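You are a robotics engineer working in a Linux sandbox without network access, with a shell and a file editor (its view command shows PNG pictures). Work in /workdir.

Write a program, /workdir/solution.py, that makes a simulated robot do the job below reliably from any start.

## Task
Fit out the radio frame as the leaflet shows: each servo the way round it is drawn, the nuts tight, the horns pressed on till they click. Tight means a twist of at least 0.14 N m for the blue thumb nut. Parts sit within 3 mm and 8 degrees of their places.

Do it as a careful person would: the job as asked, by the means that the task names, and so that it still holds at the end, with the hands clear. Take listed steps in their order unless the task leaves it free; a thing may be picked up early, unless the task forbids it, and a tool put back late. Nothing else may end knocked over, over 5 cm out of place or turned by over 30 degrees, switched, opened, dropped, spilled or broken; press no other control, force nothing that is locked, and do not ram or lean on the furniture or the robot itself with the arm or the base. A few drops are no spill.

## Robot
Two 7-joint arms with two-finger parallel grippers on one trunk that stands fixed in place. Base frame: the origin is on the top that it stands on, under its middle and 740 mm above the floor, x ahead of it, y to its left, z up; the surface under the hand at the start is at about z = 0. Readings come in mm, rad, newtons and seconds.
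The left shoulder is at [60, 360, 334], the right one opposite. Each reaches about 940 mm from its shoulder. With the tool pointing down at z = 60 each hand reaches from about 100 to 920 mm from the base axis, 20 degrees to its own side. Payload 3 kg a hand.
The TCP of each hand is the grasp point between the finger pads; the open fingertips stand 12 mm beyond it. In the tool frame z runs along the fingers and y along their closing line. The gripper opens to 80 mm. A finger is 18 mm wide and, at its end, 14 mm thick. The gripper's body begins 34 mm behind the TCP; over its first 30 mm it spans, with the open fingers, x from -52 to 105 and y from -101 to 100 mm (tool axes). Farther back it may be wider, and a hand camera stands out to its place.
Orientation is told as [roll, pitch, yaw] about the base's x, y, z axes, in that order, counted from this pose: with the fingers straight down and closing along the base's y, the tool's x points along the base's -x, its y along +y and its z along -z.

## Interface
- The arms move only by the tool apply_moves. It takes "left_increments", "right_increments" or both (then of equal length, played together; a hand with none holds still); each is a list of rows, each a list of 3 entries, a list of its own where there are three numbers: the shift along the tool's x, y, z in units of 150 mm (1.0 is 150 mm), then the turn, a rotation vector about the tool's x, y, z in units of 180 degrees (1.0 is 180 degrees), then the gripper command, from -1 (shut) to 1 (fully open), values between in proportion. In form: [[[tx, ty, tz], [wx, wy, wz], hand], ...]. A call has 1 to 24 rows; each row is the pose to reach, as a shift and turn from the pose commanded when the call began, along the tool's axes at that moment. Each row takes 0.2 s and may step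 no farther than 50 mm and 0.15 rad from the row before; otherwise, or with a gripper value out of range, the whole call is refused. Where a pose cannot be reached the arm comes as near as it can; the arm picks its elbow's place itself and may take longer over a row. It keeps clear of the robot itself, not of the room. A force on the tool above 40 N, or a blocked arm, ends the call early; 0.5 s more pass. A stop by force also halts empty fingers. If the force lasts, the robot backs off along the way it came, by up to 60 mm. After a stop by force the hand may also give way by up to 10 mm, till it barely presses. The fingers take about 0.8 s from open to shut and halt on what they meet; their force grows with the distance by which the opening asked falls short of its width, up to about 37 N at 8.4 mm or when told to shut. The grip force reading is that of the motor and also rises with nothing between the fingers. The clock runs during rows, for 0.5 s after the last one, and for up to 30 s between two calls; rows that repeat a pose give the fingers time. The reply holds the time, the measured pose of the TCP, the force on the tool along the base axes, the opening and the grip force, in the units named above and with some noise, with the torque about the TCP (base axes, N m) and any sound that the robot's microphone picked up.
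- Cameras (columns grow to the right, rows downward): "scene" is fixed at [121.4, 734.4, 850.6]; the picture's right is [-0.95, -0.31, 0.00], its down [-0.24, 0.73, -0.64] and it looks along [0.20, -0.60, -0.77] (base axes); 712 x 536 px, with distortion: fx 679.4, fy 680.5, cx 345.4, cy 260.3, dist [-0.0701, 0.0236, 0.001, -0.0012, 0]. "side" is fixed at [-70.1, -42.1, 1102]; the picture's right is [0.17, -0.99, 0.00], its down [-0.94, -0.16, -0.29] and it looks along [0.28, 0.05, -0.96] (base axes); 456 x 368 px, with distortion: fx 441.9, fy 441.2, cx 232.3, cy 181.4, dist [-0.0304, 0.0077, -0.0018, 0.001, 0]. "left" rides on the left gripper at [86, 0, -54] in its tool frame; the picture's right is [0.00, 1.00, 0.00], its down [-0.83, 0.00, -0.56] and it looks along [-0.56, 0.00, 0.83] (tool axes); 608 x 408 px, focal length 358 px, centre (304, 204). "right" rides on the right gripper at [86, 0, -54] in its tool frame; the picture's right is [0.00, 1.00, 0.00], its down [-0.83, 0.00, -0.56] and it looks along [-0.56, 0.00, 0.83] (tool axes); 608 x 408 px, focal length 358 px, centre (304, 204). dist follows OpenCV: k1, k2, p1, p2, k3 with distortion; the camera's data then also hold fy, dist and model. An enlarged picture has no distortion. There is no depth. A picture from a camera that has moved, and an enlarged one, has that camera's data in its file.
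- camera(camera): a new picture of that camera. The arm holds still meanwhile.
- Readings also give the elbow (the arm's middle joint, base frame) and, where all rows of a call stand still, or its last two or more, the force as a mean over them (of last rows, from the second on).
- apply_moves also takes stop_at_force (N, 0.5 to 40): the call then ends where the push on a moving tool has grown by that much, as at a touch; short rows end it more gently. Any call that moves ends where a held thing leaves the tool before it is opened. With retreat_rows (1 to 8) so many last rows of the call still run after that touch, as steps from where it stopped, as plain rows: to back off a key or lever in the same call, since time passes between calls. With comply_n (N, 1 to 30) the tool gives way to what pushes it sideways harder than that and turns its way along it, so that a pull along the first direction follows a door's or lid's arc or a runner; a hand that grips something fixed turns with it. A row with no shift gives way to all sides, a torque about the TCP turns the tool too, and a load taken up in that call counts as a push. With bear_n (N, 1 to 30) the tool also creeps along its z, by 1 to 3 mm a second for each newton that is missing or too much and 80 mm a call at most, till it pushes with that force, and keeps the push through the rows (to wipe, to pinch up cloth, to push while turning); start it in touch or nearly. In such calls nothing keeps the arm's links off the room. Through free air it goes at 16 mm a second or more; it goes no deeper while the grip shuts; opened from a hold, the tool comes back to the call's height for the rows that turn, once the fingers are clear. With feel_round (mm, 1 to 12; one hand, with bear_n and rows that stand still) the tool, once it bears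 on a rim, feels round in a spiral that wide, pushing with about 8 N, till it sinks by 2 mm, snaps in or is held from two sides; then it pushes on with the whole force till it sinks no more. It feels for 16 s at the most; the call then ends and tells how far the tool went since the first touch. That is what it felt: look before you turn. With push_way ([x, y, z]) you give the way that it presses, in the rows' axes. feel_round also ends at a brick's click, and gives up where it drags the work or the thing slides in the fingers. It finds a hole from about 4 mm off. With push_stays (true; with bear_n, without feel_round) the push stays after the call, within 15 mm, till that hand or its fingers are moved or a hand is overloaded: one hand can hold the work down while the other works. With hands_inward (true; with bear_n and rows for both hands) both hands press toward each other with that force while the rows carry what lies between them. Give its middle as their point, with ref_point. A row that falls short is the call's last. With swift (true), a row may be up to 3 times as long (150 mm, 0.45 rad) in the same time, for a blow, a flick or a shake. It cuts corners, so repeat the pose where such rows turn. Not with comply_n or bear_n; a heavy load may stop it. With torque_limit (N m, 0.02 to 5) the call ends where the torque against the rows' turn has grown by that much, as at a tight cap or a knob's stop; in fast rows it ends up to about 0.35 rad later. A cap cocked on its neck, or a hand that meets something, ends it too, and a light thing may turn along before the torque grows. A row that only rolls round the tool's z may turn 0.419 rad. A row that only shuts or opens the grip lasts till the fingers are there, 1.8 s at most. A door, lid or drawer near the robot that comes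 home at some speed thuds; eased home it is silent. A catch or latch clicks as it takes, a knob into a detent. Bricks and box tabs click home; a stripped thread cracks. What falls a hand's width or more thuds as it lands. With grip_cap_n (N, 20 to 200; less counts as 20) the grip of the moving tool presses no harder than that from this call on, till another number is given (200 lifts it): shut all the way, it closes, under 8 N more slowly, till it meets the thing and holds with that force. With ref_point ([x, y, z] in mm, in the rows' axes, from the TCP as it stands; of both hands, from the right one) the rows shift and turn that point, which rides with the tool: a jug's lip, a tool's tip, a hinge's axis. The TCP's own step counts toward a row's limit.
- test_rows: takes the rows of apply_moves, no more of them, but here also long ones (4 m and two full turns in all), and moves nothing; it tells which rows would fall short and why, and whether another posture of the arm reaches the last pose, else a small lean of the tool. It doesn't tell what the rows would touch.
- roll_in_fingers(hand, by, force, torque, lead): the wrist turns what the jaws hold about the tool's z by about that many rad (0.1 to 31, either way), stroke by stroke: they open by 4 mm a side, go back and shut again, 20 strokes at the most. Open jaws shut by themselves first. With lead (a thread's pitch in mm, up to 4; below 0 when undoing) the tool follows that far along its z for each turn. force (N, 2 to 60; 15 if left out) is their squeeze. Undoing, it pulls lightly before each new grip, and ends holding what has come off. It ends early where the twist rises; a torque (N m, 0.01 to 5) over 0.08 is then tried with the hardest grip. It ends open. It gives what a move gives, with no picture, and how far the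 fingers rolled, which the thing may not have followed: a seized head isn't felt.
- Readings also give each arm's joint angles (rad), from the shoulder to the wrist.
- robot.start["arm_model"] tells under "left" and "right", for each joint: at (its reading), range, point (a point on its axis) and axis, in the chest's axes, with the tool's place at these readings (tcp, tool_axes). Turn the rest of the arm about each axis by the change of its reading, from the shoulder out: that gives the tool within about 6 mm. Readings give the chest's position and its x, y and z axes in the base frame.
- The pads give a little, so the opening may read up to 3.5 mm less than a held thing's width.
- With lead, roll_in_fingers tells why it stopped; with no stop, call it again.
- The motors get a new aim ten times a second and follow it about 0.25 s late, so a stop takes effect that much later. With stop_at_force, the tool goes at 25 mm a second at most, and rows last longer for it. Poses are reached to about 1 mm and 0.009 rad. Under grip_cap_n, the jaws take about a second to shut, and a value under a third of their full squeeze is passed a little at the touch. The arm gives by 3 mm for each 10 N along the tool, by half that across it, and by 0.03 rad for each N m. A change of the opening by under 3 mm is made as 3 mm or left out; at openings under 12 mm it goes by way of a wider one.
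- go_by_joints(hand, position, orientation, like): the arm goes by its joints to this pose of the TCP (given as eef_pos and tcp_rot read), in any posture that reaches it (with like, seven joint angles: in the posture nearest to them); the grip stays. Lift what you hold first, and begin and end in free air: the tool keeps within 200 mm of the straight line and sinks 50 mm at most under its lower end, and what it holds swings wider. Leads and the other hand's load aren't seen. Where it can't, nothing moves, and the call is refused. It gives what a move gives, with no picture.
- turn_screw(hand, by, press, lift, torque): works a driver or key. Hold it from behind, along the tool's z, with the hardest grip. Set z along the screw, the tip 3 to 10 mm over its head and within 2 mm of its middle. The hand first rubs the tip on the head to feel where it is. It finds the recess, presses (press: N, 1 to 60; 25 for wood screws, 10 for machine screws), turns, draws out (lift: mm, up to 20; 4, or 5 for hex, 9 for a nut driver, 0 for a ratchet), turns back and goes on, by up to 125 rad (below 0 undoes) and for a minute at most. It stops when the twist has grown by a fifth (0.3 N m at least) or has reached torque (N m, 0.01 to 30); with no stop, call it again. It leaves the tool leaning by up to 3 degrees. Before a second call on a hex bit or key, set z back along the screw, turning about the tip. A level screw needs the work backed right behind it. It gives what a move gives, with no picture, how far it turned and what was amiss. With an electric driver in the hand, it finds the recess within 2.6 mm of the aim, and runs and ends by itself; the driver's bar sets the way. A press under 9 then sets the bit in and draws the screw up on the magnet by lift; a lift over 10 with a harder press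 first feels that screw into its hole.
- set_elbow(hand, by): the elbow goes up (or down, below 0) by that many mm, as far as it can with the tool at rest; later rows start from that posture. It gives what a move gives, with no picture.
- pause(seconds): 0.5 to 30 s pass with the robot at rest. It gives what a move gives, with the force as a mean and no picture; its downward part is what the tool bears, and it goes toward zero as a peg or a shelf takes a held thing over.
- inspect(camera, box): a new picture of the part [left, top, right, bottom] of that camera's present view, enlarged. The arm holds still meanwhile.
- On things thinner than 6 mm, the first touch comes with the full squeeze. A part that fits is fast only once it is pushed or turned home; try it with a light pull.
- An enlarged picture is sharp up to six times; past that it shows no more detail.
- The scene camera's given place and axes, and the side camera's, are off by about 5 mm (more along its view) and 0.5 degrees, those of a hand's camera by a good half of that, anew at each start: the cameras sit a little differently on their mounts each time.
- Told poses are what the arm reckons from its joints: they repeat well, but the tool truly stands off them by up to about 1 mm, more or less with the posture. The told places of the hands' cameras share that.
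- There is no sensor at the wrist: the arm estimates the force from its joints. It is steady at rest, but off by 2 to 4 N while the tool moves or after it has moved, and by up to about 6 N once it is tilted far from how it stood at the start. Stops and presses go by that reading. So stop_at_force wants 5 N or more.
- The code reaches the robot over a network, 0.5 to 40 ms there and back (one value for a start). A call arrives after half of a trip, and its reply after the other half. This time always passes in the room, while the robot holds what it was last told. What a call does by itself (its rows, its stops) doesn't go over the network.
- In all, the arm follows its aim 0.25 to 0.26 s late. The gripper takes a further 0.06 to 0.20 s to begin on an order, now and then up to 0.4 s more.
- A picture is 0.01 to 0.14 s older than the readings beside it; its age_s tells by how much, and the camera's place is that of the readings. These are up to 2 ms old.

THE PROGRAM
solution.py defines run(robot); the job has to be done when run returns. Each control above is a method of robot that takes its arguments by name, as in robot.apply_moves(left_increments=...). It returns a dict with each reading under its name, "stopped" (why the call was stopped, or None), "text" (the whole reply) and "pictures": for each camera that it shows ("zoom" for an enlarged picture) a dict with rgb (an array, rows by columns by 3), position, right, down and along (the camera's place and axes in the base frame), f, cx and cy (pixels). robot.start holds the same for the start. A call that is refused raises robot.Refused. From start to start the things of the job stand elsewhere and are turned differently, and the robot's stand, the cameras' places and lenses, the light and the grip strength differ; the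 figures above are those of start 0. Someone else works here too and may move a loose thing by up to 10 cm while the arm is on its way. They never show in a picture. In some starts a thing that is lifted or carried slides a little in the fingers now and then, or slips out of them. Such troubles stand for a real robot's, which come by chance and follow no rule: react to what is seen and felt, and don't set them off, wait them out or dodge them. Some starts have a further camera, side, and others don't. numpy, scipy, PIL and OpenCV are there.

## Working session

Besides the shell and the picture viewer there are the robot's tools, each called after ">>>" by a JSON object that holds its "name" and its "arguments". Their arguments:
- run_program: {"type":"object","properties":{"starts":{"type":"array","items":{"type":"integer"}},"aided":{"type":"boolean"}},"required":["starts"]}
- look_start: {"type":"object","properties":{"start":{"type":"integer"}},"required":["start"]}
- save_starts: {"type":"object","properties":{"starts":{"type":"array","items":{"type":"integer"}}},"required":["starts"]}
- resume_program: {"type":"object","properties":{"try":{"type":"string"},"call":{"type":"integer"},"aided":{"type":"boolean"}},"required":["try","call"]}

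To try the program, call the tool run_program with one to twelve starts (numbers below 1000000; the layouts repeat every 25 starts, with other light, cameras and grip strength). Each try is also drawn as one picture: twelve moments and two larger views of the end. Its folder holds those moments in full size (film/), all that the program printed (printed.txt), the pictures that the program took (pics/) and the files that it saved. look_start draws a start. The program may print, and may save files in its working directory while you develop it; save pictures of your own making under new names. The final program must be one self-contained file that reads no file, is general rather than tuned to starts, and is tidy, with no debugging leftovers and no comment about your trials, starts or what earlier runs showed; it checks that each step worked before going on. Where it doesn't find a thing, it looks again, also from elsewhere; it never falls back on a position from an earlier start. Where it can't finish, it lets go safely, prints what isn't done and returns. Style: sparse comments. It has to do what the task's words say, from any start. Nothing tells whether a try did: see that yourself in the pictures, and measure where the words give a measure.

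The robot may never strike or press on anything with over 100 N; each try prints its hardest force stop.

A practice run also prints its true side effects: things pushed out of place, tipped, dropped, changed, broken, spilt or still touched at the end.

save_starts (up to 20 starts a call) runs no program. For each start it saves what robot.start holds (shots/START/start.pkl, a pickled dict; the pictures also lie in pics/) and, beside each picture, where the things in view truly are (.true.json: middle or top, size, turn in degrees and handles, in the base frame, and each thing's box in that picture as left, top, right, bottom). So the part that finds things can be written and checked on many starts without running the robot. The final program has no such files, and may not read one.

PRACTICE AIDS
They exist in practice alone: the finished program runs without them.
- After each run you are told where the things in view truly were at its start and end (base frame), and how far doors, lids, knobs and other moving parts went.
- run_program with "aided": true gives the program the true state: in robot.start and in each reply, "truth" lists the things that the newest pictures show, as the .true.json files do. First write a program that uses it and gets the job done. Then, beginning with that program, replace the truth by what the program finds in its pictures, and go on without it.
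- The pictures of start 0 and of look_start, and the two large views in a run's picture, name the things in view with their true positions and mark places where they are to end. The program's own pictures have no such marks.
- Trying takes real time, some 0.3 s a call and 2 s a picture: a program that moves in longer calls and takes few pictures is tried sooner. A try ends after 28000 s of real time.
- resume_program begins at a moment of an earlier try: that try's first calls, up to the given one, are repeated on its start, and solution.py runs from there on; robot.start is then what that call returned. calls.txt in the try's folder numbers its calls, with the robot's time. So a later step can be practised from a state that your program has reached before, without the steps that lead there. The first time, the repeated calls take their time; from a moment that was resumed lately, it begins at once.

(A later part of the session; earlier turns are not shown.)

View /workdir/v/a.png

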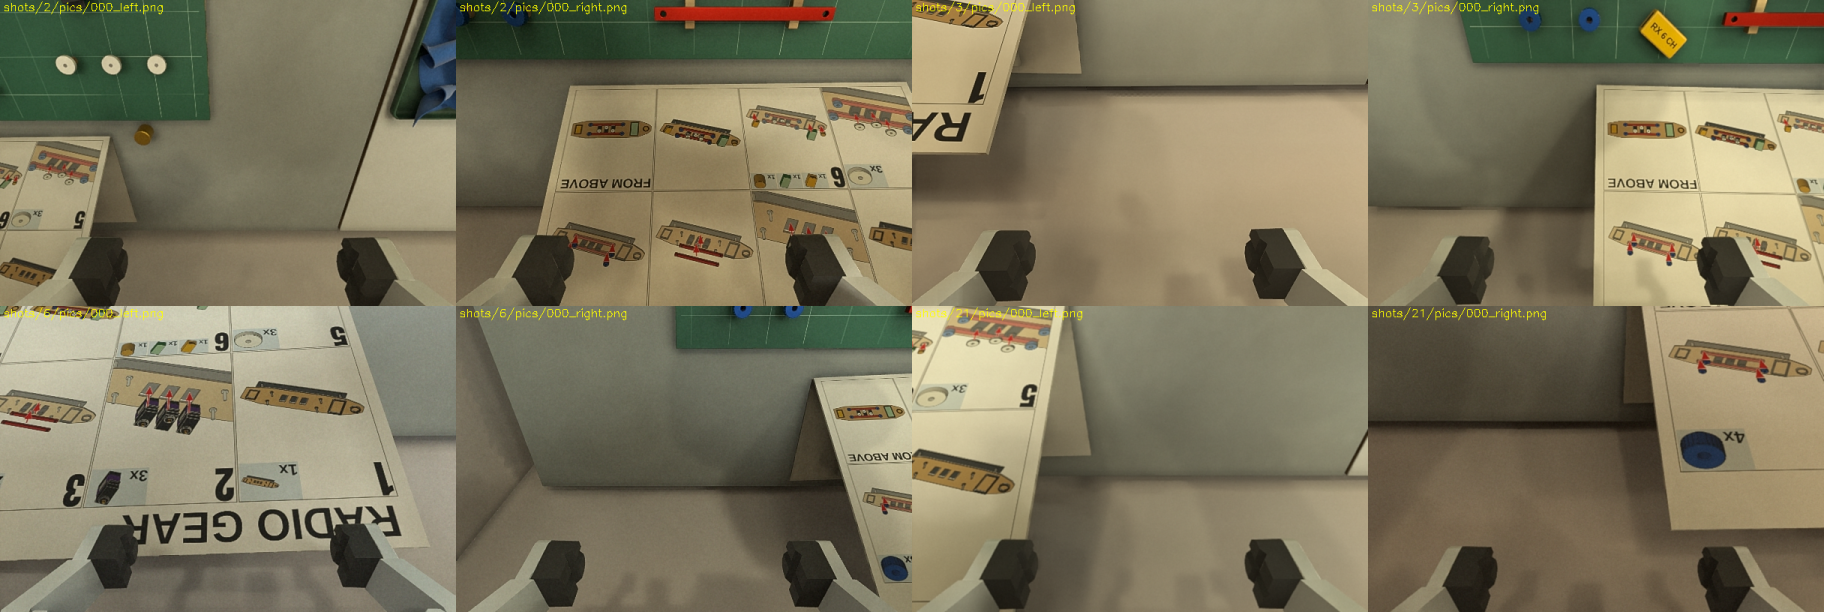

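```bash
cd /workdir && ls -la . src dev runs && cat src/a_geom.py src/b_arm.py
```

```text
.:
total 76
drwxr-xr-x  9 agent agent  4096 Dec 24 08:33 .
drwxr-xr-x 22 root  root   4096 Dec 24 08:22 ..
drwxr-xr-x  2 agent agent  4096 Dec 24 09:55 dev
drwxr-xr-x  2 agent agent  4096 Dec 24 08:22 pics
drwxr-xr-x 31 agent agent  4096 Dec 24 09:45 runs
drwxr-xr-x 27 agent agent  4096 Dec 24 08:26 shots
-rw-r--r--  1 agent agent 38430 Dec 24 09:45 solution.py
drwxr-xr-x  2 agent agent  4096 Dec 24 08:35 src
drwxr-xr-x  3 agent agent  4096 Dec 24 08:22 start0
drwxr-xr-x  2 agent agent  4096 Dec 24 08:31 v

dev:
total 160
drwxr-xr-x 2 agent agent  4096 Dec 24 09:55 .
drwxr-xr-x 9 agent agent  4096 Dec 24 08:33 ..
-rwxr-xr-x 1 agent agent    92 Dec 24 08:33 build.sh
-rw-r--r-- 1 agent agent  2486 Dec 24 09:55 c1.py
-rw-r--r-- 1 agent agent  2101 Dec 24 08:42 cal_told.pkl
-rw-r--r-- 1 agent agent  2101 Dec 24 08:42 cal_tool.pkl
-rw-r--r-- 1 agent agent   163 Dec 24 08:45 dbg.py
-rw-r--r-- 1 agent agent  3050 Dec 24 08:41 dv.py
-rw-r--r-- 1 agent agent  1047 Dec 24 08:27 e1.py
-rw-r--r-- 1 agent agent  2022 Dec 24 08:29 e2.py
-rw-r--r-- 1 agent agent  3180 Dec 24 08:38 e3.py
-rw-r--r-- 1 agent agent  1502 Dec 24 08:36 e4.py
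-rw-r--r-- 1 agent agent  2235 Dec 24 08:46 e5.py
-rw-r--r-- 1 agent agent  7023 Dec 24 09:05 e6.py
-rw-r--r-- 1 agent agent  7268 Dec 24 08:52 e6_full.py
-rw-r--r-- 1 agent agent  1299 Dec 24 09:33 e7.py
-rw-r--r-- 1 agent agent  6799 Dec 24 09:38 e8.py
-rw-r--r-- 1 agent agent  6681 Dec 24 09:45 e9.py
-rw-r--r-- 1 agent agent   936 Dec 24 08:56 k1.py
-rw-r--r-- 1 agent agent  1233 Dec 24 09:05 k2.py
-rw-r--r-- 1 agent agent  2394 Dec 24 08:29 lib0.py
-rwxr-xr-x 1 agent agent   218 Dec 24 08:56 log.sh
-rw-r--r-- 1 agent agent  1936 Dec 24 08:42 m1.py
-rw-r--r-- 1 agent agent  2378 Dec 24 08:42 m2.py
-rw-r--r-- 1 agent agent   944 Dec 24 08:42 m3.py
-rw-r--r-- 1 agent agent  2902 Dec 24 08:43 m4.py
-rw-r--r-- 1 agent agent   727 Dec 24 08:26 mont.py
-rw-r--r-- 1 agent agent 30418 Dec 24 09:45 sol.py
-rw-r--r-- 1 agent agent  1168 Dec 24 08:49 tmpshapes.py

runs:
total 124
drwxr-xr-x 31 agent agent 4096 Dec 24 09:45 .
drwxr-xr-x  9 agent agent 4096 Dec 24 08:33 ..
drwxr-xr-x  4 agent agent 4096 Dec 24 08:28 003_start0
drwxr-xr-x  4 agent agent 4096 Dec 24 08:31 004_start0
drwxr-xr-x  4 agent agent 4096 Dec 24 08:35 005_start0
drwxr-xr-x  4 agent agent 4096 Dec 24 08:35 005_start14
drwxr-xr-x  4 agent agent 4096 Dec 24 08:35 005_start15
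drwxr-xr-x  4 agent agent 4096 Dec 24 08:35 005_start6
drwxr-xr-x  4 agent agent 4096 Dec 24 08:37 006_start0
drwxr-xr-x  4 agent agent 4096 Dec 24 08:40 007_start0
drwxr-xr-x  4 agent agent 4096 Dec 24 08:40 007_start14
drwxr-xr-x  4 agent agent 4096 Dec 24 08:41 007_start15
drwxr-xr-x  4 agent agent 4096 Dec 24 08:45 008_start7
drwxr-xr-x  4 agent agent 4096 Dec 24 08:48 009_start7
drwxr-xr-x  4 agent agent 4096 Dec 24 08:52 010_start7
drwxr-xr-x  3 agent agent 4096 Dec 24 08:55 011_start7
drwxr-xr-x  4 agent agent 4096 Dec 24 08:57 012_start4
drwxr-xr-x  4 agent agent 4096 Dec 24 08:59 013_start4
drwxr-xr-x  4 agent agent 4096 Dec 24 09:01 014_start4
drwxr-xr-x  4 agent agent 4096 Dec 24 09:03 015_start4
drwxr-xr-x  4 agent agent 4096 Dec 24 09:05 016_start4
drwxr-xr-x  4 agent agent 4096 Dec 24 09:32 017_start4
drwxr-xr-x  4 agent agent 4096 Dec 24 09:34 018_start1
drwxr-xr-x  4 agent agent 4096 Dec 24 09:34 018_start2
drwxr-xr-x  4 agent agent 4096 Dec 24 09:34 018_start3
drwxr-xr-x  4 agent agent 4096 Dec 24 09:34 018_start5
drwxr-xr-x  4 agent agent 4096 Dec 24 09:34 018_start8
drwxr-xr-x  4 agent agent 4096 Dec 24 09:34 018_start9
drwxr-xr-x  3 agent agent 4096 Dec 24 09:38 019_start4
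drwxr-xr-x  4 agent agent 4096 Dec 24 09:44 020_start4
drwxr-xr-x  4 agent agent 4096 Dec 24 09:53 021_start4

src:
total 48
drwxr-xr-x 2 agent agent  4096 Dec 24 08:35 .
drwxr-xr-x 9 agent agent  4096 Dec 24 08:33 ..
-rw-r--r-- 1 agent agent  4327 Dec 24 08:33 a_geom.py
-rw-r--r-- 1 agent agent  5380 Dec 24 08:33 b_arm.py
-rw-r--r-- 1 agent agent 11945 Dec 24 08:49 c_vision.py
-rw-r--r-- 1 agent agent  8766 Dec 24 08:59 e_rig.py
"""Fits out the radio frame: servos, clamp bars, thumb nuts, horns, receiver, battery, weight.

Lengths are in mm, angles in rad, and poses are 4x4 matrices in the robot's base frame.
"""
import itertools

import cv2
import numpy as np
from scipy.spatial.transform import Rotation

DEG = np.pi / 180
HANDS = ('left', 'right')
UP = np.array([0., 0., 1.])


class Trouble(Exception):
    """A step did not work out."""


# ---------------------------------------------------------------- geometry

def rot(axis, angle):
    angle = np.asarray(angle, float)
    i, j = (axis + 1) % 3, (axis + 2) % 3
    R = np.zeros(angle.shape + (3, 3))
    R[..., axis, axis] = 1
    R[..., i, i] = R[..., j, j] = np.cos(angle)
    R[..., j, i] = np.sin(angle)
    R[..., i, j] = -R[..., j, i]
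    return R


def pose(R=np.eye(3), p=(0, 0, 0)):
    T = np.eye(4)
    T[:3, :3], T[:3, 3] = R, p
    return T


def shift(x=0., y=0., z=0.):
    return pose(p=(x, y, z))


def turn_x(angle):
    return pose(rot(0, angle))


def turn_y(angle):
    return pose(rot(1, angle))


def turn_z(angle):
    return pose(rot(2, angle))


def inv(T):
    return pose(T[:3, :3].T, -T[:3, :3].T @ T[:3, 3])


def carry(T, points):
    return np.asarray(points, float) @ T[:3, :3].T + T[:3, 3]


def norm(v):
    return np.sqrt(np.sum(np.square(v), axis=-1))


def unit(v):
    return v / np.maximum(norm(v), 1e-9)[..., None]


def rotvec(R):
    return Rotation.from_matrix(R[:3, :3]).as_rotvec()


def twist(d):
    return pose(Rotation.from_rotvec(d[3:]).as_matrix(), d[:3])


def apart(A, B):
    """Distance and angle between two poses."""
    return norm(A[:3, 3] - B[:3, 3]), norm(rotvec(inv(A) @ B))


def heading(T):
    return np.arctan2(T[1, 0], T[0, 0])


def lean(T):
    return np.arccos(np.clip(T[2, 2], -1, 1))


def wrap(angle):
    return (angle + np.pi) % (2 * np.pi) - np.pi


def swing(a, b):
    """The least rotation that takes direction a to direction b."""
    axis = np.cross(a, b)
    return Rotation.from_rotvec(unit(axis) * np.arctan2(norm(axis), a @ b)).as_matrix()


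def other(hand):
    return 'right' if hand == 'left' else 'left'


DOWN = pose(np.diag([-1., 1., -1.]))


class Solid:
    """A box, or a cylinder about its z axis."""

    def __init__(self, T, half, round_=False):
        self.T, self.half, self.round = T, np.array(half, float), round_

    def moved(self, T):
        return Solid(T @ self.T, self.half, self.round)

    def local(self, points):
        return (points - self.T[:3, 3]) @ self.T[:3, :3]

    def distance(self, points):
        p = self.local(points)
        if self.round:
            d = np.stack([norm(p[..., :2]), np.abs(p[..., 2])], -1) - self.half[1:]
        else:
            d = np.abs(p) - self.half
        return norm(np.maximum(d, 0)) + np.minimum(d.max(-1), 0)

    def hides(self, points, eye, grow=0.):
        """Which points this solid screens from the eye."""
        p = self.local(points)
        d = self.local(eye) - p
        d[np.abs(d) < 1e-9] = 1e-9
        half = np.maximum(self.half + grow, .05)
        a, b = (-half - p) / d, (half - p) / d
        near, far = np.minimum(a, b).max(1), np.maximum(a, b).min(1)
        if self.round:
            dd = np.sum(d[:, :2] ** 2, 1)
            mid = -np.sum(p[:, :2] * d[:, :2], 1) / dd
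            span = np.sqrt(np.maximum(mid ** 2 - (np.sum(p[:, :2] ** 2, 1) - half[0] ** 2) / dd, 0))
            near, far = np.maximum(near, mid - span), np.minimum(far, mid + span)
        return (np.maximum(near, 0) < np.minimum(far, 1))


def block(x, y, z):
    ends = np.array([x, y, z], float)
    return Solid(pose(p=ends.mean(1)), np.abs(ends[:, 1] - ends[:, 0]) / 2)


def post(x, y, radius, z):
    return Solid(shift(x, y, np.mean(z)), (radius, radius, abs(z[1] - z[0]) / 2), True)


def clearance(centres, radii, solids):
    """Least gap between each set of spheres (..., n, 3) and the solids."""
    gap = np.full(centres.shape[:-2], 60.)
    flat = centres.reshape(-1, 3)
    low, high = flat.min(0) - radii.max() - 60, flat.max(0) + radii.max() + 60
    for solid in solids:
        reach = np.abs(solid.T[:3, :3]) @ solid.half
        if np.all(solid.T[:3, 3] + reach > low) and np.all(solid.T[:3, 3] - reach < high):
            gap = np.minimum(gap, (solid.distance(centres) - radii).min(-1))
    return gap


# ---------------------------------------------------------------- arm kinematics

FINGERTIP = 12.
CAMERA_MOUNT = pose(np.array([[0, 1, 0], [-.8268, 0, -.5625], [-.5625, 0, .8268]]).T, (86, 0, -54))
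PALM = np.array([(0, y, -57, 23) for y in np.linspace(-82, 82, 9)]
                + [(0, y, -85, 33) for y in np.linspace(-70, 70, 5)]
                + [(-35, 0, -75, 30), (92, 0, -63, 33), (60, 0, -85, 20), (45, 0, -125, 40)], float)
# Spheres round the links: the link, its joint (shoulder, elbow, wrist), offset and radius.
LINKS = np.array([(0, 0, 0, -70, 0, 62), (1, 0, 0, 70, 0, 62), (1, 0, 0, 35, 70, 62),
                  (1, 0, 0, 0, 140, 62), (1, 0, 0, 0, 220, 62), (2, 1, -40, -30, -40, 60),
                  (2, 1, 0, -58, 0, 57), (3, 1, 0, 58, 0, 57), (3, 1, -60, 20, 60, 60),
                  (4, 2, 0, 0, -240, 60), (4, 2, 0, 35, -175, 55), (4, 2, 0, 70, -115, 42),
                  (4, 2, 0, 80, -55, 42), (4, 2, 0, 78, 0, 54), (4, 2, 0, 10, 0, 56),
                  (5, 2, -86, 0, -35, 48), (5, 2, -86, 0, 15, 48), (5, 2, -88, 0, 72, 47)], float)


def finger_spheres(opening):
    tips = [(x, y, z, 2) for x in (-7, 0, 7) for y in (2, 7, 12) for z in (10, 4, -3)]
    shanks = [(x, y, z, 6) for x in (-4.5, 4.5) for y, z in ((13, -9), (17, -16), (21, -23), (21, -31))]
    one = np.array(tips + shanks, float) + (0, opening / 2, 0, 0)
    return np.vstack([one, one * (1, -1, 1, 1)])


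def finger_solids(opening):
    inner = opening / 2
    return [block((-x, x), (side * (inner + y0), side * (inner + y1)), z) for side in (-1, 1)
            for x, y0, y1, z in ((9.5, -.5, 17, (-7, FINGERTIP)), (11, 7, 27, (-37, -5)))]


class Arm:
    """Forward and inverse kinematics, taken from the robot's own arm model."""

    def __init__(self, model, chest):
        axes, points = np.array(model['axis'], float), np.array(model['point'], float)
        tool = pose(np.array(model['tool_axes'], float).T, model['tcp'])
        for i, angle in enumerate(model['at']):
            R = Rotation.from_rotvec(-angle * unit(axes[i])).as_matrix()
            undo = pose(R, points[i] - R @ points[i])
            axes[i + 1:], points[i + 1:] = axes[i + 1:] @ R.T, carry(undo, points[i + 1:])
            tool = undo @ tool
        self.sign = np.sign([axes[i, 2 - i % 2] for i in range(7)])
        self.limits = np.array(model['range'], float)
        self.shoulder = points[0] + chest
        self.upper = (points[3] - points[0]) * (1, 0, 1)
        self.fore = (points[4] - points[3]) * (1, 0, 1)
        self.tip = (tool[:3, 3] - points[4]) * (1, 0, 1)
        self.tool = Rotation.from_matrix(tool[:3, :3]).as_matrix()

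    def frames(self, q):
        angles, R = np.atleast_2d(q) * self.sign, [np.eye(3)]
        for i in range(7):
            R.append(R[-1] @ rot(2 - i % 2, angles[:, i]))
        R = np.stack(R[1:], 1)
        elbow = self.shoulder + R[:, 2] @ self.upper
        wrist = elbow + R[:, 3] @ self.fore
        return R, np.stack([np.broadcast_to(self.shoulder, elbow.shape), elbow, wrist], 1)

    def tool_poses(self, q):
        R, joints = self.frames(q)
        T = np.tile(np.eye(4), (len(R), 1, 1))
        T[:, :3, :3], T[:, :3, 3] = R[:, 6] @ self.tool, joints[:, 2] + R[:, 5] @ self.tip
        return T

    def link_centres(self, q):
        R, joints = self.frames(q)
        link, joint = LINKS[:, :2].astype(int).T
        return joints[:, joint] + np.einsum('nkij,kj->nki', R[:, link], LINKS[:, 2:5])

    def postures(self, T, step=.04):
        """All postures that reach the pose, sampled along the last joint."""
        t7 = np.arange(*self.limits[6], step) * self.sign[6]
        R6 = T[:3, :3] @ self.tool.T @ rot(2, -t7)
        d = T[:3, 3] - R6 @ self.tip - self.shoulder
        a, b = norm(self.upper), norm(self.fore)
        found = []
        with np.errstate(invalid='ignore'):
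            t4 = (np.arccos((np.sum(d * d, 1) - a * a - b * b) / (2 * a * b))
                  + np.arctan2(*self.upper[::2]) - np.arctan2(*self.fore[::2]))
            u = rot(1, -t4) @ self.upper + self.fore
            v = np.einsum('nij,ni->nj', R6, d)
            for bend in (1, -1):
                t6 = wrap(bend * np.arccos(u[:, 2] / norm(v[:, ::2])) - np.arctan2(v[:, 0], v[:, 2]))
                w = np.einsum('nij,nj->ni', rot(1, t6), v)
                t5 = wrap(np.arctan2(0, u[:, 0]) - np.arctan2(w[:, 1], w[:, 0]))
                R3 = R6 @ rot(1, -t6) @ rot(2, -t5) @ rot(1, -t4)
                for s in (1, -1):
                    found.append(np.stack([np.arctan2(s * R3[:, 1, 2], s * R3[:, 0, 2]),
                                           s * np.arccos(R3[:, 2, 2]),
                                           np.arctan2(s * R3[:, 2, 1], -s * R3[:, 2, 0]),
                                           t4, t5, t6, t7], 1))
            q = np.vstack(found) * self.sign
            return q[self.room(q).min(1) > .03]

    def room(self, q):
        return np.minimum(q - self.limits[:, 0], self.limits[:, 1] - q)

    def strain(self, q):
        """How awkward postures are: near a joint's end, a straight wrist, a swung elbow."""
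        tight = np.maximum(1 - self.room(q) / (.4, .3, .4, .12, .4, .3, .4), 0)
        straight = np.maximum(1 - q[:, 5] / .45, 0)
        return (3 * np.sum(tight ** 2, 1) + np.minimum(straight, 1.3) ** 2
                + .08 * (q[:, 0] ** 2 + q[:, 2] ** 2 + q[:, 4] ** 2))
```

```bash
cd /workdir && cat src/c_vision.py src/e_rig.py
```

```text
# ---------------------------------------------------------------- pictures and shape fitting

def camera_pose(picture):
    axes = np.array([picture[key] for key in ('right', 'down', 'along')], float).T
    return pose(Rotation.from_matrix(axes).as_matrix(), picture['position'])


def sample(image, uv):
    flat = uv.reshape(-1, 2).astype(np.float32)
    grid = np.pad(flat, ((0, -len(flat) % 512 + 512), (0, 0))).reshape(-1, 512, 2)
    values = cv2.remap(image, grid, None, cv2.INTER_LINEAR, borderMode=cv2.BORDER_REPLICATE)
    return values.reshape((-1,) + image.shape[2:])[:len(flat)].reshape(uv.shape[:-1] + image.shape[2:])


class View:
    """A hand camera's picture, with its pose and the solids that may stand in its way."""

    def __init__(self, picture, tool, camera, screens=(), white=(1., 1., 1.)):
        self.tool, self.T = tool, tool @ camera
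        self.rgb = np.asarray(picture['rgb'], np.float32) / np.float32(white)
        self.f = picture['f']
        self.centre = np.array([picture['cx'], picture['cy']]) - .5
        self.size = np.array(self.rgb.shape[1::-1])
        self.screens = list(screens)
        self.cache = {}

    @property
    def eye(self):
        return self.T[:3, 3]

    def depth(self, points):
        return np.maximum((points - self.eye) @ self.T[:3, 2], 1.)

    def project(self, points):
        return (points - self.eye) @ self.T[:3, :2] * (self.f / self.depth(points))[..., None] + self.centre

    def inside(self, uv, margin=2):
        return np.all((uv >= margin) & (uv <= self.size - 1 - margin), -1)

    def sees(self, points, screens=()):
        seen = self.inside(self.project(points))
        for solid in itertools.chain(self.screens, screens):
            seen &= ~solid.hides(points, self.eye, -.3)
        return seen

    def on_level(self, uv, z):
        ray = (np.asarray(uv, float) - self.centre) / self.f @ self.T[:3, :2].T + self.T[:3, 2]
        return self.eye + ray * ((z - self.eye[2]) / np.minimum(ray[..., 2], -1e-3))[..., None]

    def blurred(self, sigma):
        sigma = max(.75, round(sigma * 2) / 2)
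        if sigma not in self.cache:
            self.cache[sigma] = cv2.GaussianBlur(self.rgb, (0, 0), sigma)
        return self.cache[sigma]


class Shape:
    """What a thing looks like: samples of its edges and its paint, and the solids that it fills."""

    def __init__(self, spacing=1.5):
        self.spacing = spacing
        self.edges = np.zeros((0, 14))
        self.rods, self.solids, self.slack, self.paint = [], [], [], {}

    def edge(self, points, tangent, face_a, face_b, rounding=0., crease=1.):
        columns = [np.broadcast_to(np.asarray(v, float), points.shape) for v in (points, tangent, face_a, face_b)]
        columns[1:] = map(unit, columns[1:])
        self.edges = np.vstack([self.edges, np.hstack(columns + [np.tile((rounding, crease), (len(points), 1))])])

    def line(self, a, b, face_a, face_b, rounding=0., crease=1.):
        a, b = np.array(a, float), np.array(b, float)
        n = max(2, int(norm(b - a) / self.spacing))
        self.edge(a + np.outer((np.arange(n) + .75) / (n + .5), b - a), b - a, face_a, face_b, rounding, crease)

    def outline(self, corners, face):
        for a, b in zip(corners, np.roll(corners, 1, 0)):
            self.line(a, b, face, face)

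    def coat(self, colour, points, face):
        points = np.array(points, float).reshape(-1, 3)
        rows = np.hstack([points, np.broadcast_to(face, points.shape)])
        self.paint[colour] = np.vstack([self.paint.get(colour, np.zeros((0, 6))), rows])

    def patch(self, colour, x, y, z, face, pitch=4.):
        axes = [np.linspace(*span, int(np.ptp(span) / pitch) + 2) if np.ndim(span) else [span] for span in (x, y, z)]
        self.coat(colour, list(itertools.product(*axes)), face)

    def box(self, x, y, z, rounding=0., crease=.3):
        solid = block(x, y, z)
        self.solids.append(solid)
        self.slack.append(.3 + .32 * rounding)
        core, axes = solid.half - rounding, np.eye(3)
        for i, sa, sb in itertools.product(range(3), (-1, 1), (-1, 1)):
            a, b = sa * axes[i - 1], sb * axes[i - 2]
            middle = solid.T[:3, 3] + (a + b) * core
            self.line(middle - axes[i] * core, middle + axes[i] * core, a, b, rounding, crease)

    def spokes(self, radius):
        angles = np.linspace(0, 2 * np.pi, max(20, int(2 * np.pi * radius / self.spacing)), endpoint=False)
        return rot(2, angles)[:, :, 0]

    def ring(self, centre, radius, face_a=(0, 1), face_b=None, crease=1.):
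        """A circular edge between two faces, each given by its radial and axial normal."""
        out = self.spokes(radius)
        faces = [out * face[0] + UP * face[1] for face in (face_a, face_b or face_a)]
        self.edge(np.array(centre) + radius * out, np.cross(UP, out), *faces, 0., crease)

    def drum(self, x, y, radius, z, chamfer=0., crease=.3):
        solid = post(x, y, radius, z)
        self.solids.append(solid)
        self.slack.append(.3 + .5 * chamfer)
        self.rods.append((x, y, radius, z[0] + chamfer, z[1] - chamfer))
        for level, way in zip(z, (-1, 1)):
            if chamfer:
                self.ring((x, y, level), radius - chamfer, (0, way), (1, way), crease)
                self.ring((x, y, level - way * chamfer), radius, (1, 0), (1, way), crease)
            else:
                self.ring((x, y, level), radius, (0, way), (1, 0), crease)

    def placed(self, T):
        return [solid.moved(T) for solid in self.solids]

    def open_to(self, points, eye):
        free = np.ones(len(points), bool)
        for solid, slack in zip(self.solids, self.slack):
            free &= ~solid.hides(points, eye, -slack)
        return free

    def contours(self, eye):
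        """Points, tangents and weights of the edges that show from the eye, in the shape's axes."""
        points, tangents, face_a, face_b = self.edges[:, :12].reshape(-1, 4, 3).transpose(1, 0, 2)
        sight = unit(eye - points)
        front_a, front_b = np.sum(face_a * sight, 1), np.sum(face_b * sight, 1)
        rim = (front_a > 0) != (front_b > 0)
        across = unit(np.cross(sight, tangents))
        across *= np.sign(np.sum(across * (face_a + face_b), 1))[:, None]
        points = points + self.edges[:, 12:13] * np.where(rim[:, None], across, unit(face_a + face_b))
        weights = np.where(rim, 1., self.edges[:, 13] * (np.minimum(front_a, front_b) > .12))
        rows = [np.c_[points, tangents, weights][weights > 0]]
        for x, y, radius, low, high in self.rods:
            to_eye = eye[:2] - (x, y)
            if norm(to_eye) > 1.5 * radius:
                for side in (-1, 1):
                    angle = np.arctan2(to_eye[1], to_eye[0]) + side * np.arccos(radius / norm(to_eye))
                    levels = np.linspace(low, high, int((high - low) / self.spacing) + 4)[1:-1]
                    rows.append([(x + radius * np.cos(angle), y + radius * np.sin(angle), z, 0, 0, 1, 1)
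                                 for z in levels])
        rows = np.vstack(rows)
        rows = rows[self.open_to(rows[:, :3], eye)]
        return rows[:, :3], rows[:, 3:6], rows[:, 6]


def match_edges(shape, T, view, reach, screens=()):
    """Looks across each modelled edge, up to reach mm, for the edge in the picture.

    Returns the points, the unit directions of search, the offsets found (nan for none) and weights.
    """
    points, tangents, weights = shape.contours(carry(inv(T), view.eye))
    points, tangents = carry(T, points), tangents @ T[:3, :3].T
    seen = view.sees(points, screens)
    points, tangents, weights = points[seen], tangents[seen], weights[seen]
    if not len(points):
        return points, points, weights, weights
    across = np.cross(unit(view.eye - points), tangents)
    weights, across = weights * norm(across), unit(across)
    pixel = float(np.median(view.depth(points))) / view.f
    step = max(reach / 9, .6 * pixel)
    n = int(np.clip(np.ceil(reach / step), 3, 9)) + 2
    offsets = np.arange(-n, n + 1) * step
    probes = (points[:, None, None] + offsets[:, None, None] * across[:, None, None]
              + np.linspace(-.4, .4, 5)[:, None] * shape.spacing * tangents[:, None, None])
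    profile = sample(view.blurred(.6 * step / pixel), view.project(probes)).mean(2)
    slope = norm(profile[:, 2:] - profile[:, :-2])
    left, mid, right = slope[:, :-2], slope[:, 1:-1], slope[:, 2:]
    offsets, contrast = offsets[2:-2], mid / np.sqrt(profile[:, 2:-2].mean(2) + 10)
    merit = np.where((mid >= left) & (mid >= right) & (contrast > .5),
                     np.minimum(contrast, 4.) * np.exp(-(offsets / offsets[-1]) ** 2), 0)
    rows, best = np.arange(len(points)), merit.argmax(1)
    left, mid, right = left[rows, best], mid[rows, best], right[rows, best]
    found = offsets[best] + step * .5 * (left - right) / np.minimum(left + right - 2 * mid, -1e-6)
    return points, across, np.where(merit[rows, best] > 0, found, np.nan), weights


def robust_step(J, offsets, weights, reach, stiffness, gone):
    step = np.zeros(len(gone))
    for scale in reach * np.array([1, .7, .5, .35, .25, .25]):
        w = 6 * weights / (1 + ((offsets - J @ step) / scale) ** 2) ** 2
        step = np.linalg.solve(J.T * w @ J + stiffness, J.T @ (w * offsets) - stiffness @ gone)
    return step


FREE = (10, 10, 10, .3, .3, .3)
LEVEL = (10, 10, .02, 2e-4, 2e-4, .3)


def fit(shape, T, views, reaches=(2.5, 1.5, .8, .5), play=FREE, axes=np.eye(3), screens=()):
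    """Moves the shape onto the edges in the views; play is its freedom along and about the axes.

    Returns the pose and, for each view, the share of the edges that were found in place.
    """
    pivot = pose(axes, T[:3, 3])
    local, d, stiffness = inv(pivot) @ T, np.zeros(6), np.diag(1 / np.square(play))
    for reach in reaches:
        points, across, offsets, weights = (np.concatenate(c) for c in zip(
            *(match_edges(shape, T, view, reach, screens) for view in views)))
        ok = np.isfinite(offsets)
        if ok.sum() < 8:
            break
        lever, across = (points[ok] - T[:3, 3]) @ axes, across[ok] @ axes
        d += robust_step(np.c_[across, np.cross(lever, across)], offsets[ok], weights[ok], reach, stiffness, d)
        T = pivot @ twist(d) @ local
    return T, [edge_share(shape, T, view, screens) for view in views]


def edge_share(shape, T, view, screens=()):
    points, _, offsets, weights = match_edges(shape, T, view, .6, screens)
    if len(points) < 8:
        return 0.
    close = np.abs(np.nan_to_num(offsets, nan=9.)) < .22 + .5 * view.depth(points) / view.f
    return float(weights @ close / weights.sum())


def calibrate(shape, T, views, reaches):
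    """Finds a camera's mount and the pose of a level shape together, from views taken all round it."""
    mount, start = inv(views[0].tool) @ views[0].T, T
    play = np.r_[3, 3, 3, .006, .006, .006, 10, 10, .3, 1e-3, 1e-3, .1, [.2] * 3 * len(views)]
    d, stiffness = np.zeros(len(play)), np.diag(play ** -2.)
    for reach in reaches:
        J, offsets, weights = [], [], []
        for k, view in enumerate(views):
            own = slice(12 + 3 * k, 15 + 3 * k)
            points, across, found, weight = match_edges(shape, shift(*d[own]) @ T, view, reach)
            rows, axes, ok = np.zeros((len(points), len(d))), view.T[:3, :3], np.isfinite(found)
            rows[:, :6] = -np.c_[across @ axes, np.cross(points - view.eye, across) @ axes]
            rows[:, 6:12], rows[:, own] = np.c_[across, np.cross(points - T[:3, 3], across)], across
            J, offsets, weights = J + [rows[ok]], np.r_[offsets, found[ok]], np.r_[weights, weight[ok]]
        d += robust_step(np.vstack(J), offsets, weights, reach, stiffness, d)
        T = shift(*start[:3, 3]) @ twist(d[6:12]) @ pose(start[:3, :3])
        for view in views:
            view.T = view.tool @ mount @ twist(d[:6])
    return mount @ twist(d[:6]), T


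# ---------------------------------------------------------------- the robot

PARKED = np.array([0, -1.12, 0, 2.82, 0, 1.44, 0])
READY = np.array([0, -.6, 0, 2.65, 0, 1.09, 0])
NO_LOAD = np.zeros((0, 4))


class Rig:
    """Both arms and their cameras, with planned moves that keep clear of given solids."""

    def __init__(self, robot):
        self.robot, self.now = robot, robot.start
        chest = np.array(self.now['chest position'], float)
        self.arms = {hand: Arm(self.now['arm_model'][hand], chest) for hand in HANDS}
        self.lens = {hand: self.now['pictures'][hand] for hand in HANDS}
        self.camera = {hand: inv(self.tool(hand)) @ camera_pose(self.lens[hand]) for hand in HANDS}
        self.aim = {hand: self.tool(hand) for hand in HANDS}
        self.white = {hand: np.ones(3) for hand in HANDS}
        self.opening = {hand: 80. for hand in HANDS}
        self.load = {hand: NO_LOAD for hand in HANDS}
        self.parked = {hand: PARKED for hand in HANDS}
        self.body = [post(0, 0, 54, (0, 42)), block((-115, 69), (-26, 26), (72, 116)),
                     block((-200, 22), (-30, 30), (0, 900))]
        for x, y, z in (arm.shoulder for arm in self.arms.values()):
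            self.body += [post(x, y, 80, (0, 25)), post(x, y, 68, (0, z)),
                          block((x - 155, x + 10), (y - 95, y + 95), (0, 110))]

    def call(self, name, **arguments):
        try:
            reply = getattr(self.robot, name)(**arguments)
        except self.robot.Refused as refusal:
            raise Trouble(f'{name} was refused: {refusal}') from None
        if 'left_eef_pos' in reply:
            self.now = reply
        return reply

    def tool(self, hand):
        R = Rotation.from_euler('xyz', self.now[hand + '_tcp_rot']).as_matrix()
        return pose(R, self.now[hand + '_eef_pos']) @ DOWN

    def joints(self, hand):
        return np.array(self.now[hand + '_joint angles'], float)

    def gap(self, hand):
        return self.now[hand + '_finger_gap']

    def force(self, hand):
        return np.array(self.now[hand + '_ft_force'], float)

    # -- planning

    def hand_spheres(self, hand):
        return np.vstack([PALM, finger_spheres(self.gap(hand)), self.load[hand]])

    def arm_gap(self, hand, q, solids, twin_at):
        """Clearance of the links from the solids, and of the arm from the robot, for each posture."""
        arm, twin = self.arms[hand], self.arms[other(hand)]

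        def spheres(arm, q):
            T = arm.tool_poses(q)
            palm = np.einsum('nij,kj->nki', T[:, :3, :3], PALM[:, :3]) + T[:, None, :3, 3]
            return np.concatenate([arm.link_centres(q), palm], 1)

        def between(a, ia, b, ib):
            gaps = norm(a[:, ia, None] - b[:, None, ib]) - radii[ia, None] - radii[ib]
            return gaps.min((1, 2))

        radii, part = np.r_[LINKS[:, 5], PALM[:, 3]], np.s_
        own, others = spheres(arm, q), spheres(twin, twin_at)
        return np.min([clearance(own[:, 4:18], radii[4:18], solids + self.body) - 8,
                       between(own, part[11:], own, part[:5]), between(own, part[-4:], own, part[9:15]) + 12,
                       between(own, part[4:], others, part[:]) - 12], 0)

    def posture(self, hand, T, solids, near=None, pull=.12):
        """The least awkward clear posture for a pose, as (cost, joints), or None."""
        arm = self.arms[hand]
        q = arm.postures(T)
        if not len(q):
            return None
        cost = arm.strain(q) + pull * norm(q - (self.joints(hand) if near is None else near))
        cost += np.where(self.arm_gap(hand, q, solids, self.parked[other(hand)]) > 10, 0, np.inf)
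        best = cost.argmin()
        return (cost[best], q[best]) if np.isfinite(cost[best]) else None

    def route(self, hand, goal, solids):
        """Postures that lead to the goal in straight, clear joint moves."""
        arm, spheres, start = self.arms[hand], self.hand_spheres(hand), self.joints(hand)

        def gaps(q):
            T = arm.tool_poses(q)
            centres = np.einsum('nij,kj->nki', T[:, :3, :3], spheres[:, :3]) + T[:, None, :3, 3]
            return np.minimum(clearance(centres, spheres[:, 3], solids + self.body),
                              self.arm_gap(hand, q, solids, self.joints(other(hand))) + 6)

        def clear(a, b):
            q = np.linspace(a, b, int(np.abs(a - b)[:6].max() / .03 + abs(a - b)[6] / .15) + 3)
            z = arm.tool_poses(q)[:, 2, 3]
            return z.min() > min(z[0], z[-1]) - 35 and gaps(q).min() > need

        need = min(14., gaps(np.array([start, goal])).min() - 1.5)
        nodes = [start, goal]
        for share, rise in itertools.product((0, .25, .5, .75, 1), (.1, .25, .5)):
            nodes.append(start + share * (goal - start) + rise * np.array([0, -1, 0, -.3, 0, 1.3, 0]))
        nodes += [READY + (angle, 0, 0, 0, 0, 0, (start[6] + goal[6]) / 2) for angle in (0, .5, 1.)]
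        nodes = np.array(nodes)
        nodes[2:] = np.clip(nodes[2:], arm.limits[:, 0] + .08, arm.limits[:, 1] - .08)
        nodes = nodes[gaps(nodes) > need]
        length = norm((nodes[:, None] - nodes) * (1, 1.5, 1, 1, .5, .5, .3)) + .25
        queue, reached = [(0., 0., [0])], set()
        while queue:
            queue.sort(reverse=True)
            _, gone, path = queue.pop()
            if path[-1] in reached or (len(path) > 1 and not clear(*nodes[path[-2:]])):
                continue
            if path[-1] == 1:
                return nodes[path]
            reached.add(path[-1])
            queue += [(gone + length[path[-1], k] + length[k, 1] * (k != 1), gone + length[path[-1], k], path + [k])
                      for k in range(len(nodes)) if k not in reached]
        raise Trouble(f'no clear way for the {hand} arm')

    # -- moving

    def travel(self, hand, goal, solids):
        if np.abs(goal - self.joints(hand)).max() < .004:
            return
        path = self.route(hand, goal, solids)
        for a, b in zip(path, path[1:]):
            for q in np.linspace(a, b, int(np.abs(a - b)[:6].max() / 1.2) + 2)[1:]:
                T = self.arms[hand].tool_poses(q)[0]
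                reply = self.call('go_by_joints', hand=hand, position=T[:3, 3].tolist(), like=q.tolist(),
                                  orientation=Rotation.from_matrix((T @ DOWN)[:3, :3]).as_euler('xyz').tolist())
                self.aim[hand] = self.tool(hand) if reply['stopped'] else T
                if reply['stopped']:
                    raise Trouble(reply['stopped'])

    def rows(self, hand, steps, **options):
        """Plays poses given in the tool's present axes."""
        command = float(np.clip(self.opening[hand] / 40 - 1, -1, 1))
        rows = [[(T[:3, 3] / 150).tolist(), (rotvec(T) / np.pi).tolist(), command] for T in steps]
        reply = self.call('apply_moves', **{hand + '_increments': rows}, **options)
        if reply['stopped'] and 'as far along' in reply['stopped']:
            way = steps[-1][:3, 3]
            share = carry(inv(self.aim[hand]), self.tool(hand)[:3, 3]) @ way / max(way @ way, 1e-6)
            self.aim[hand] = self.aim[hand] @ twist(share * np.r_[way, rotvec(steps[-1])])
        elif reply['stopped'] or 'bear_n' in options or 'comply_n' in options:
            self.aim[hand] = self.tool(hand)
        else:
            self.aim[hand] = self.aim[hand] @ steps[-1]
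        return reply

    def line(self, hand, goal, stride=20., **options):
        way = inv(self.aim[hand]) @ goal
        d = np.r_[way[:3, 3], rotvec(way)]
        n = int(np.clip(np.ceil(max(norm(d[:3]) / stride, norm(d[3:]) / .12)), 1, 24))
        return self.rows(hand, [twist(d * i / n) for i in range(1, n + 1)], **options)

    def grip(self, hand, opening, **options):
        self.opening[hand] = opening
        self.rows(hand, [np.eye(4)] * 2, **options)
        return self.gap(hand)

    # -- seeing

    def look(self, hand, centre=None, width=None):
        """A picture from a hand's camera, enlarged to so many mm round a point if one is given."""
        tool = self.tool(hand)
        if centre is None:
            picture = self.call('camera', camera=hand)['pictures'][hand]
        else:
            whole = View(self.lens[hand], tool, self.camera[hand])
            centre = np.array(centre, float)
            size = whole.size * np.clip(width * whole.f / whole.depth(centre) / whole.size[1], 1 / 6, 1)
            corner = np.clip(whole.project(centre) - size / 2, 0, whole.size - size)
            picture = self.call('inspect', camera=hand, box=np.r_[corner, corner + size].tolist())['pictures']['zoom']
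        fingers = [solid.moved(tool) for solid in finger_solids(self.gap(hand))]
        return View(picture, tool, self.camera[hand], fingers, self.white[hand])
```

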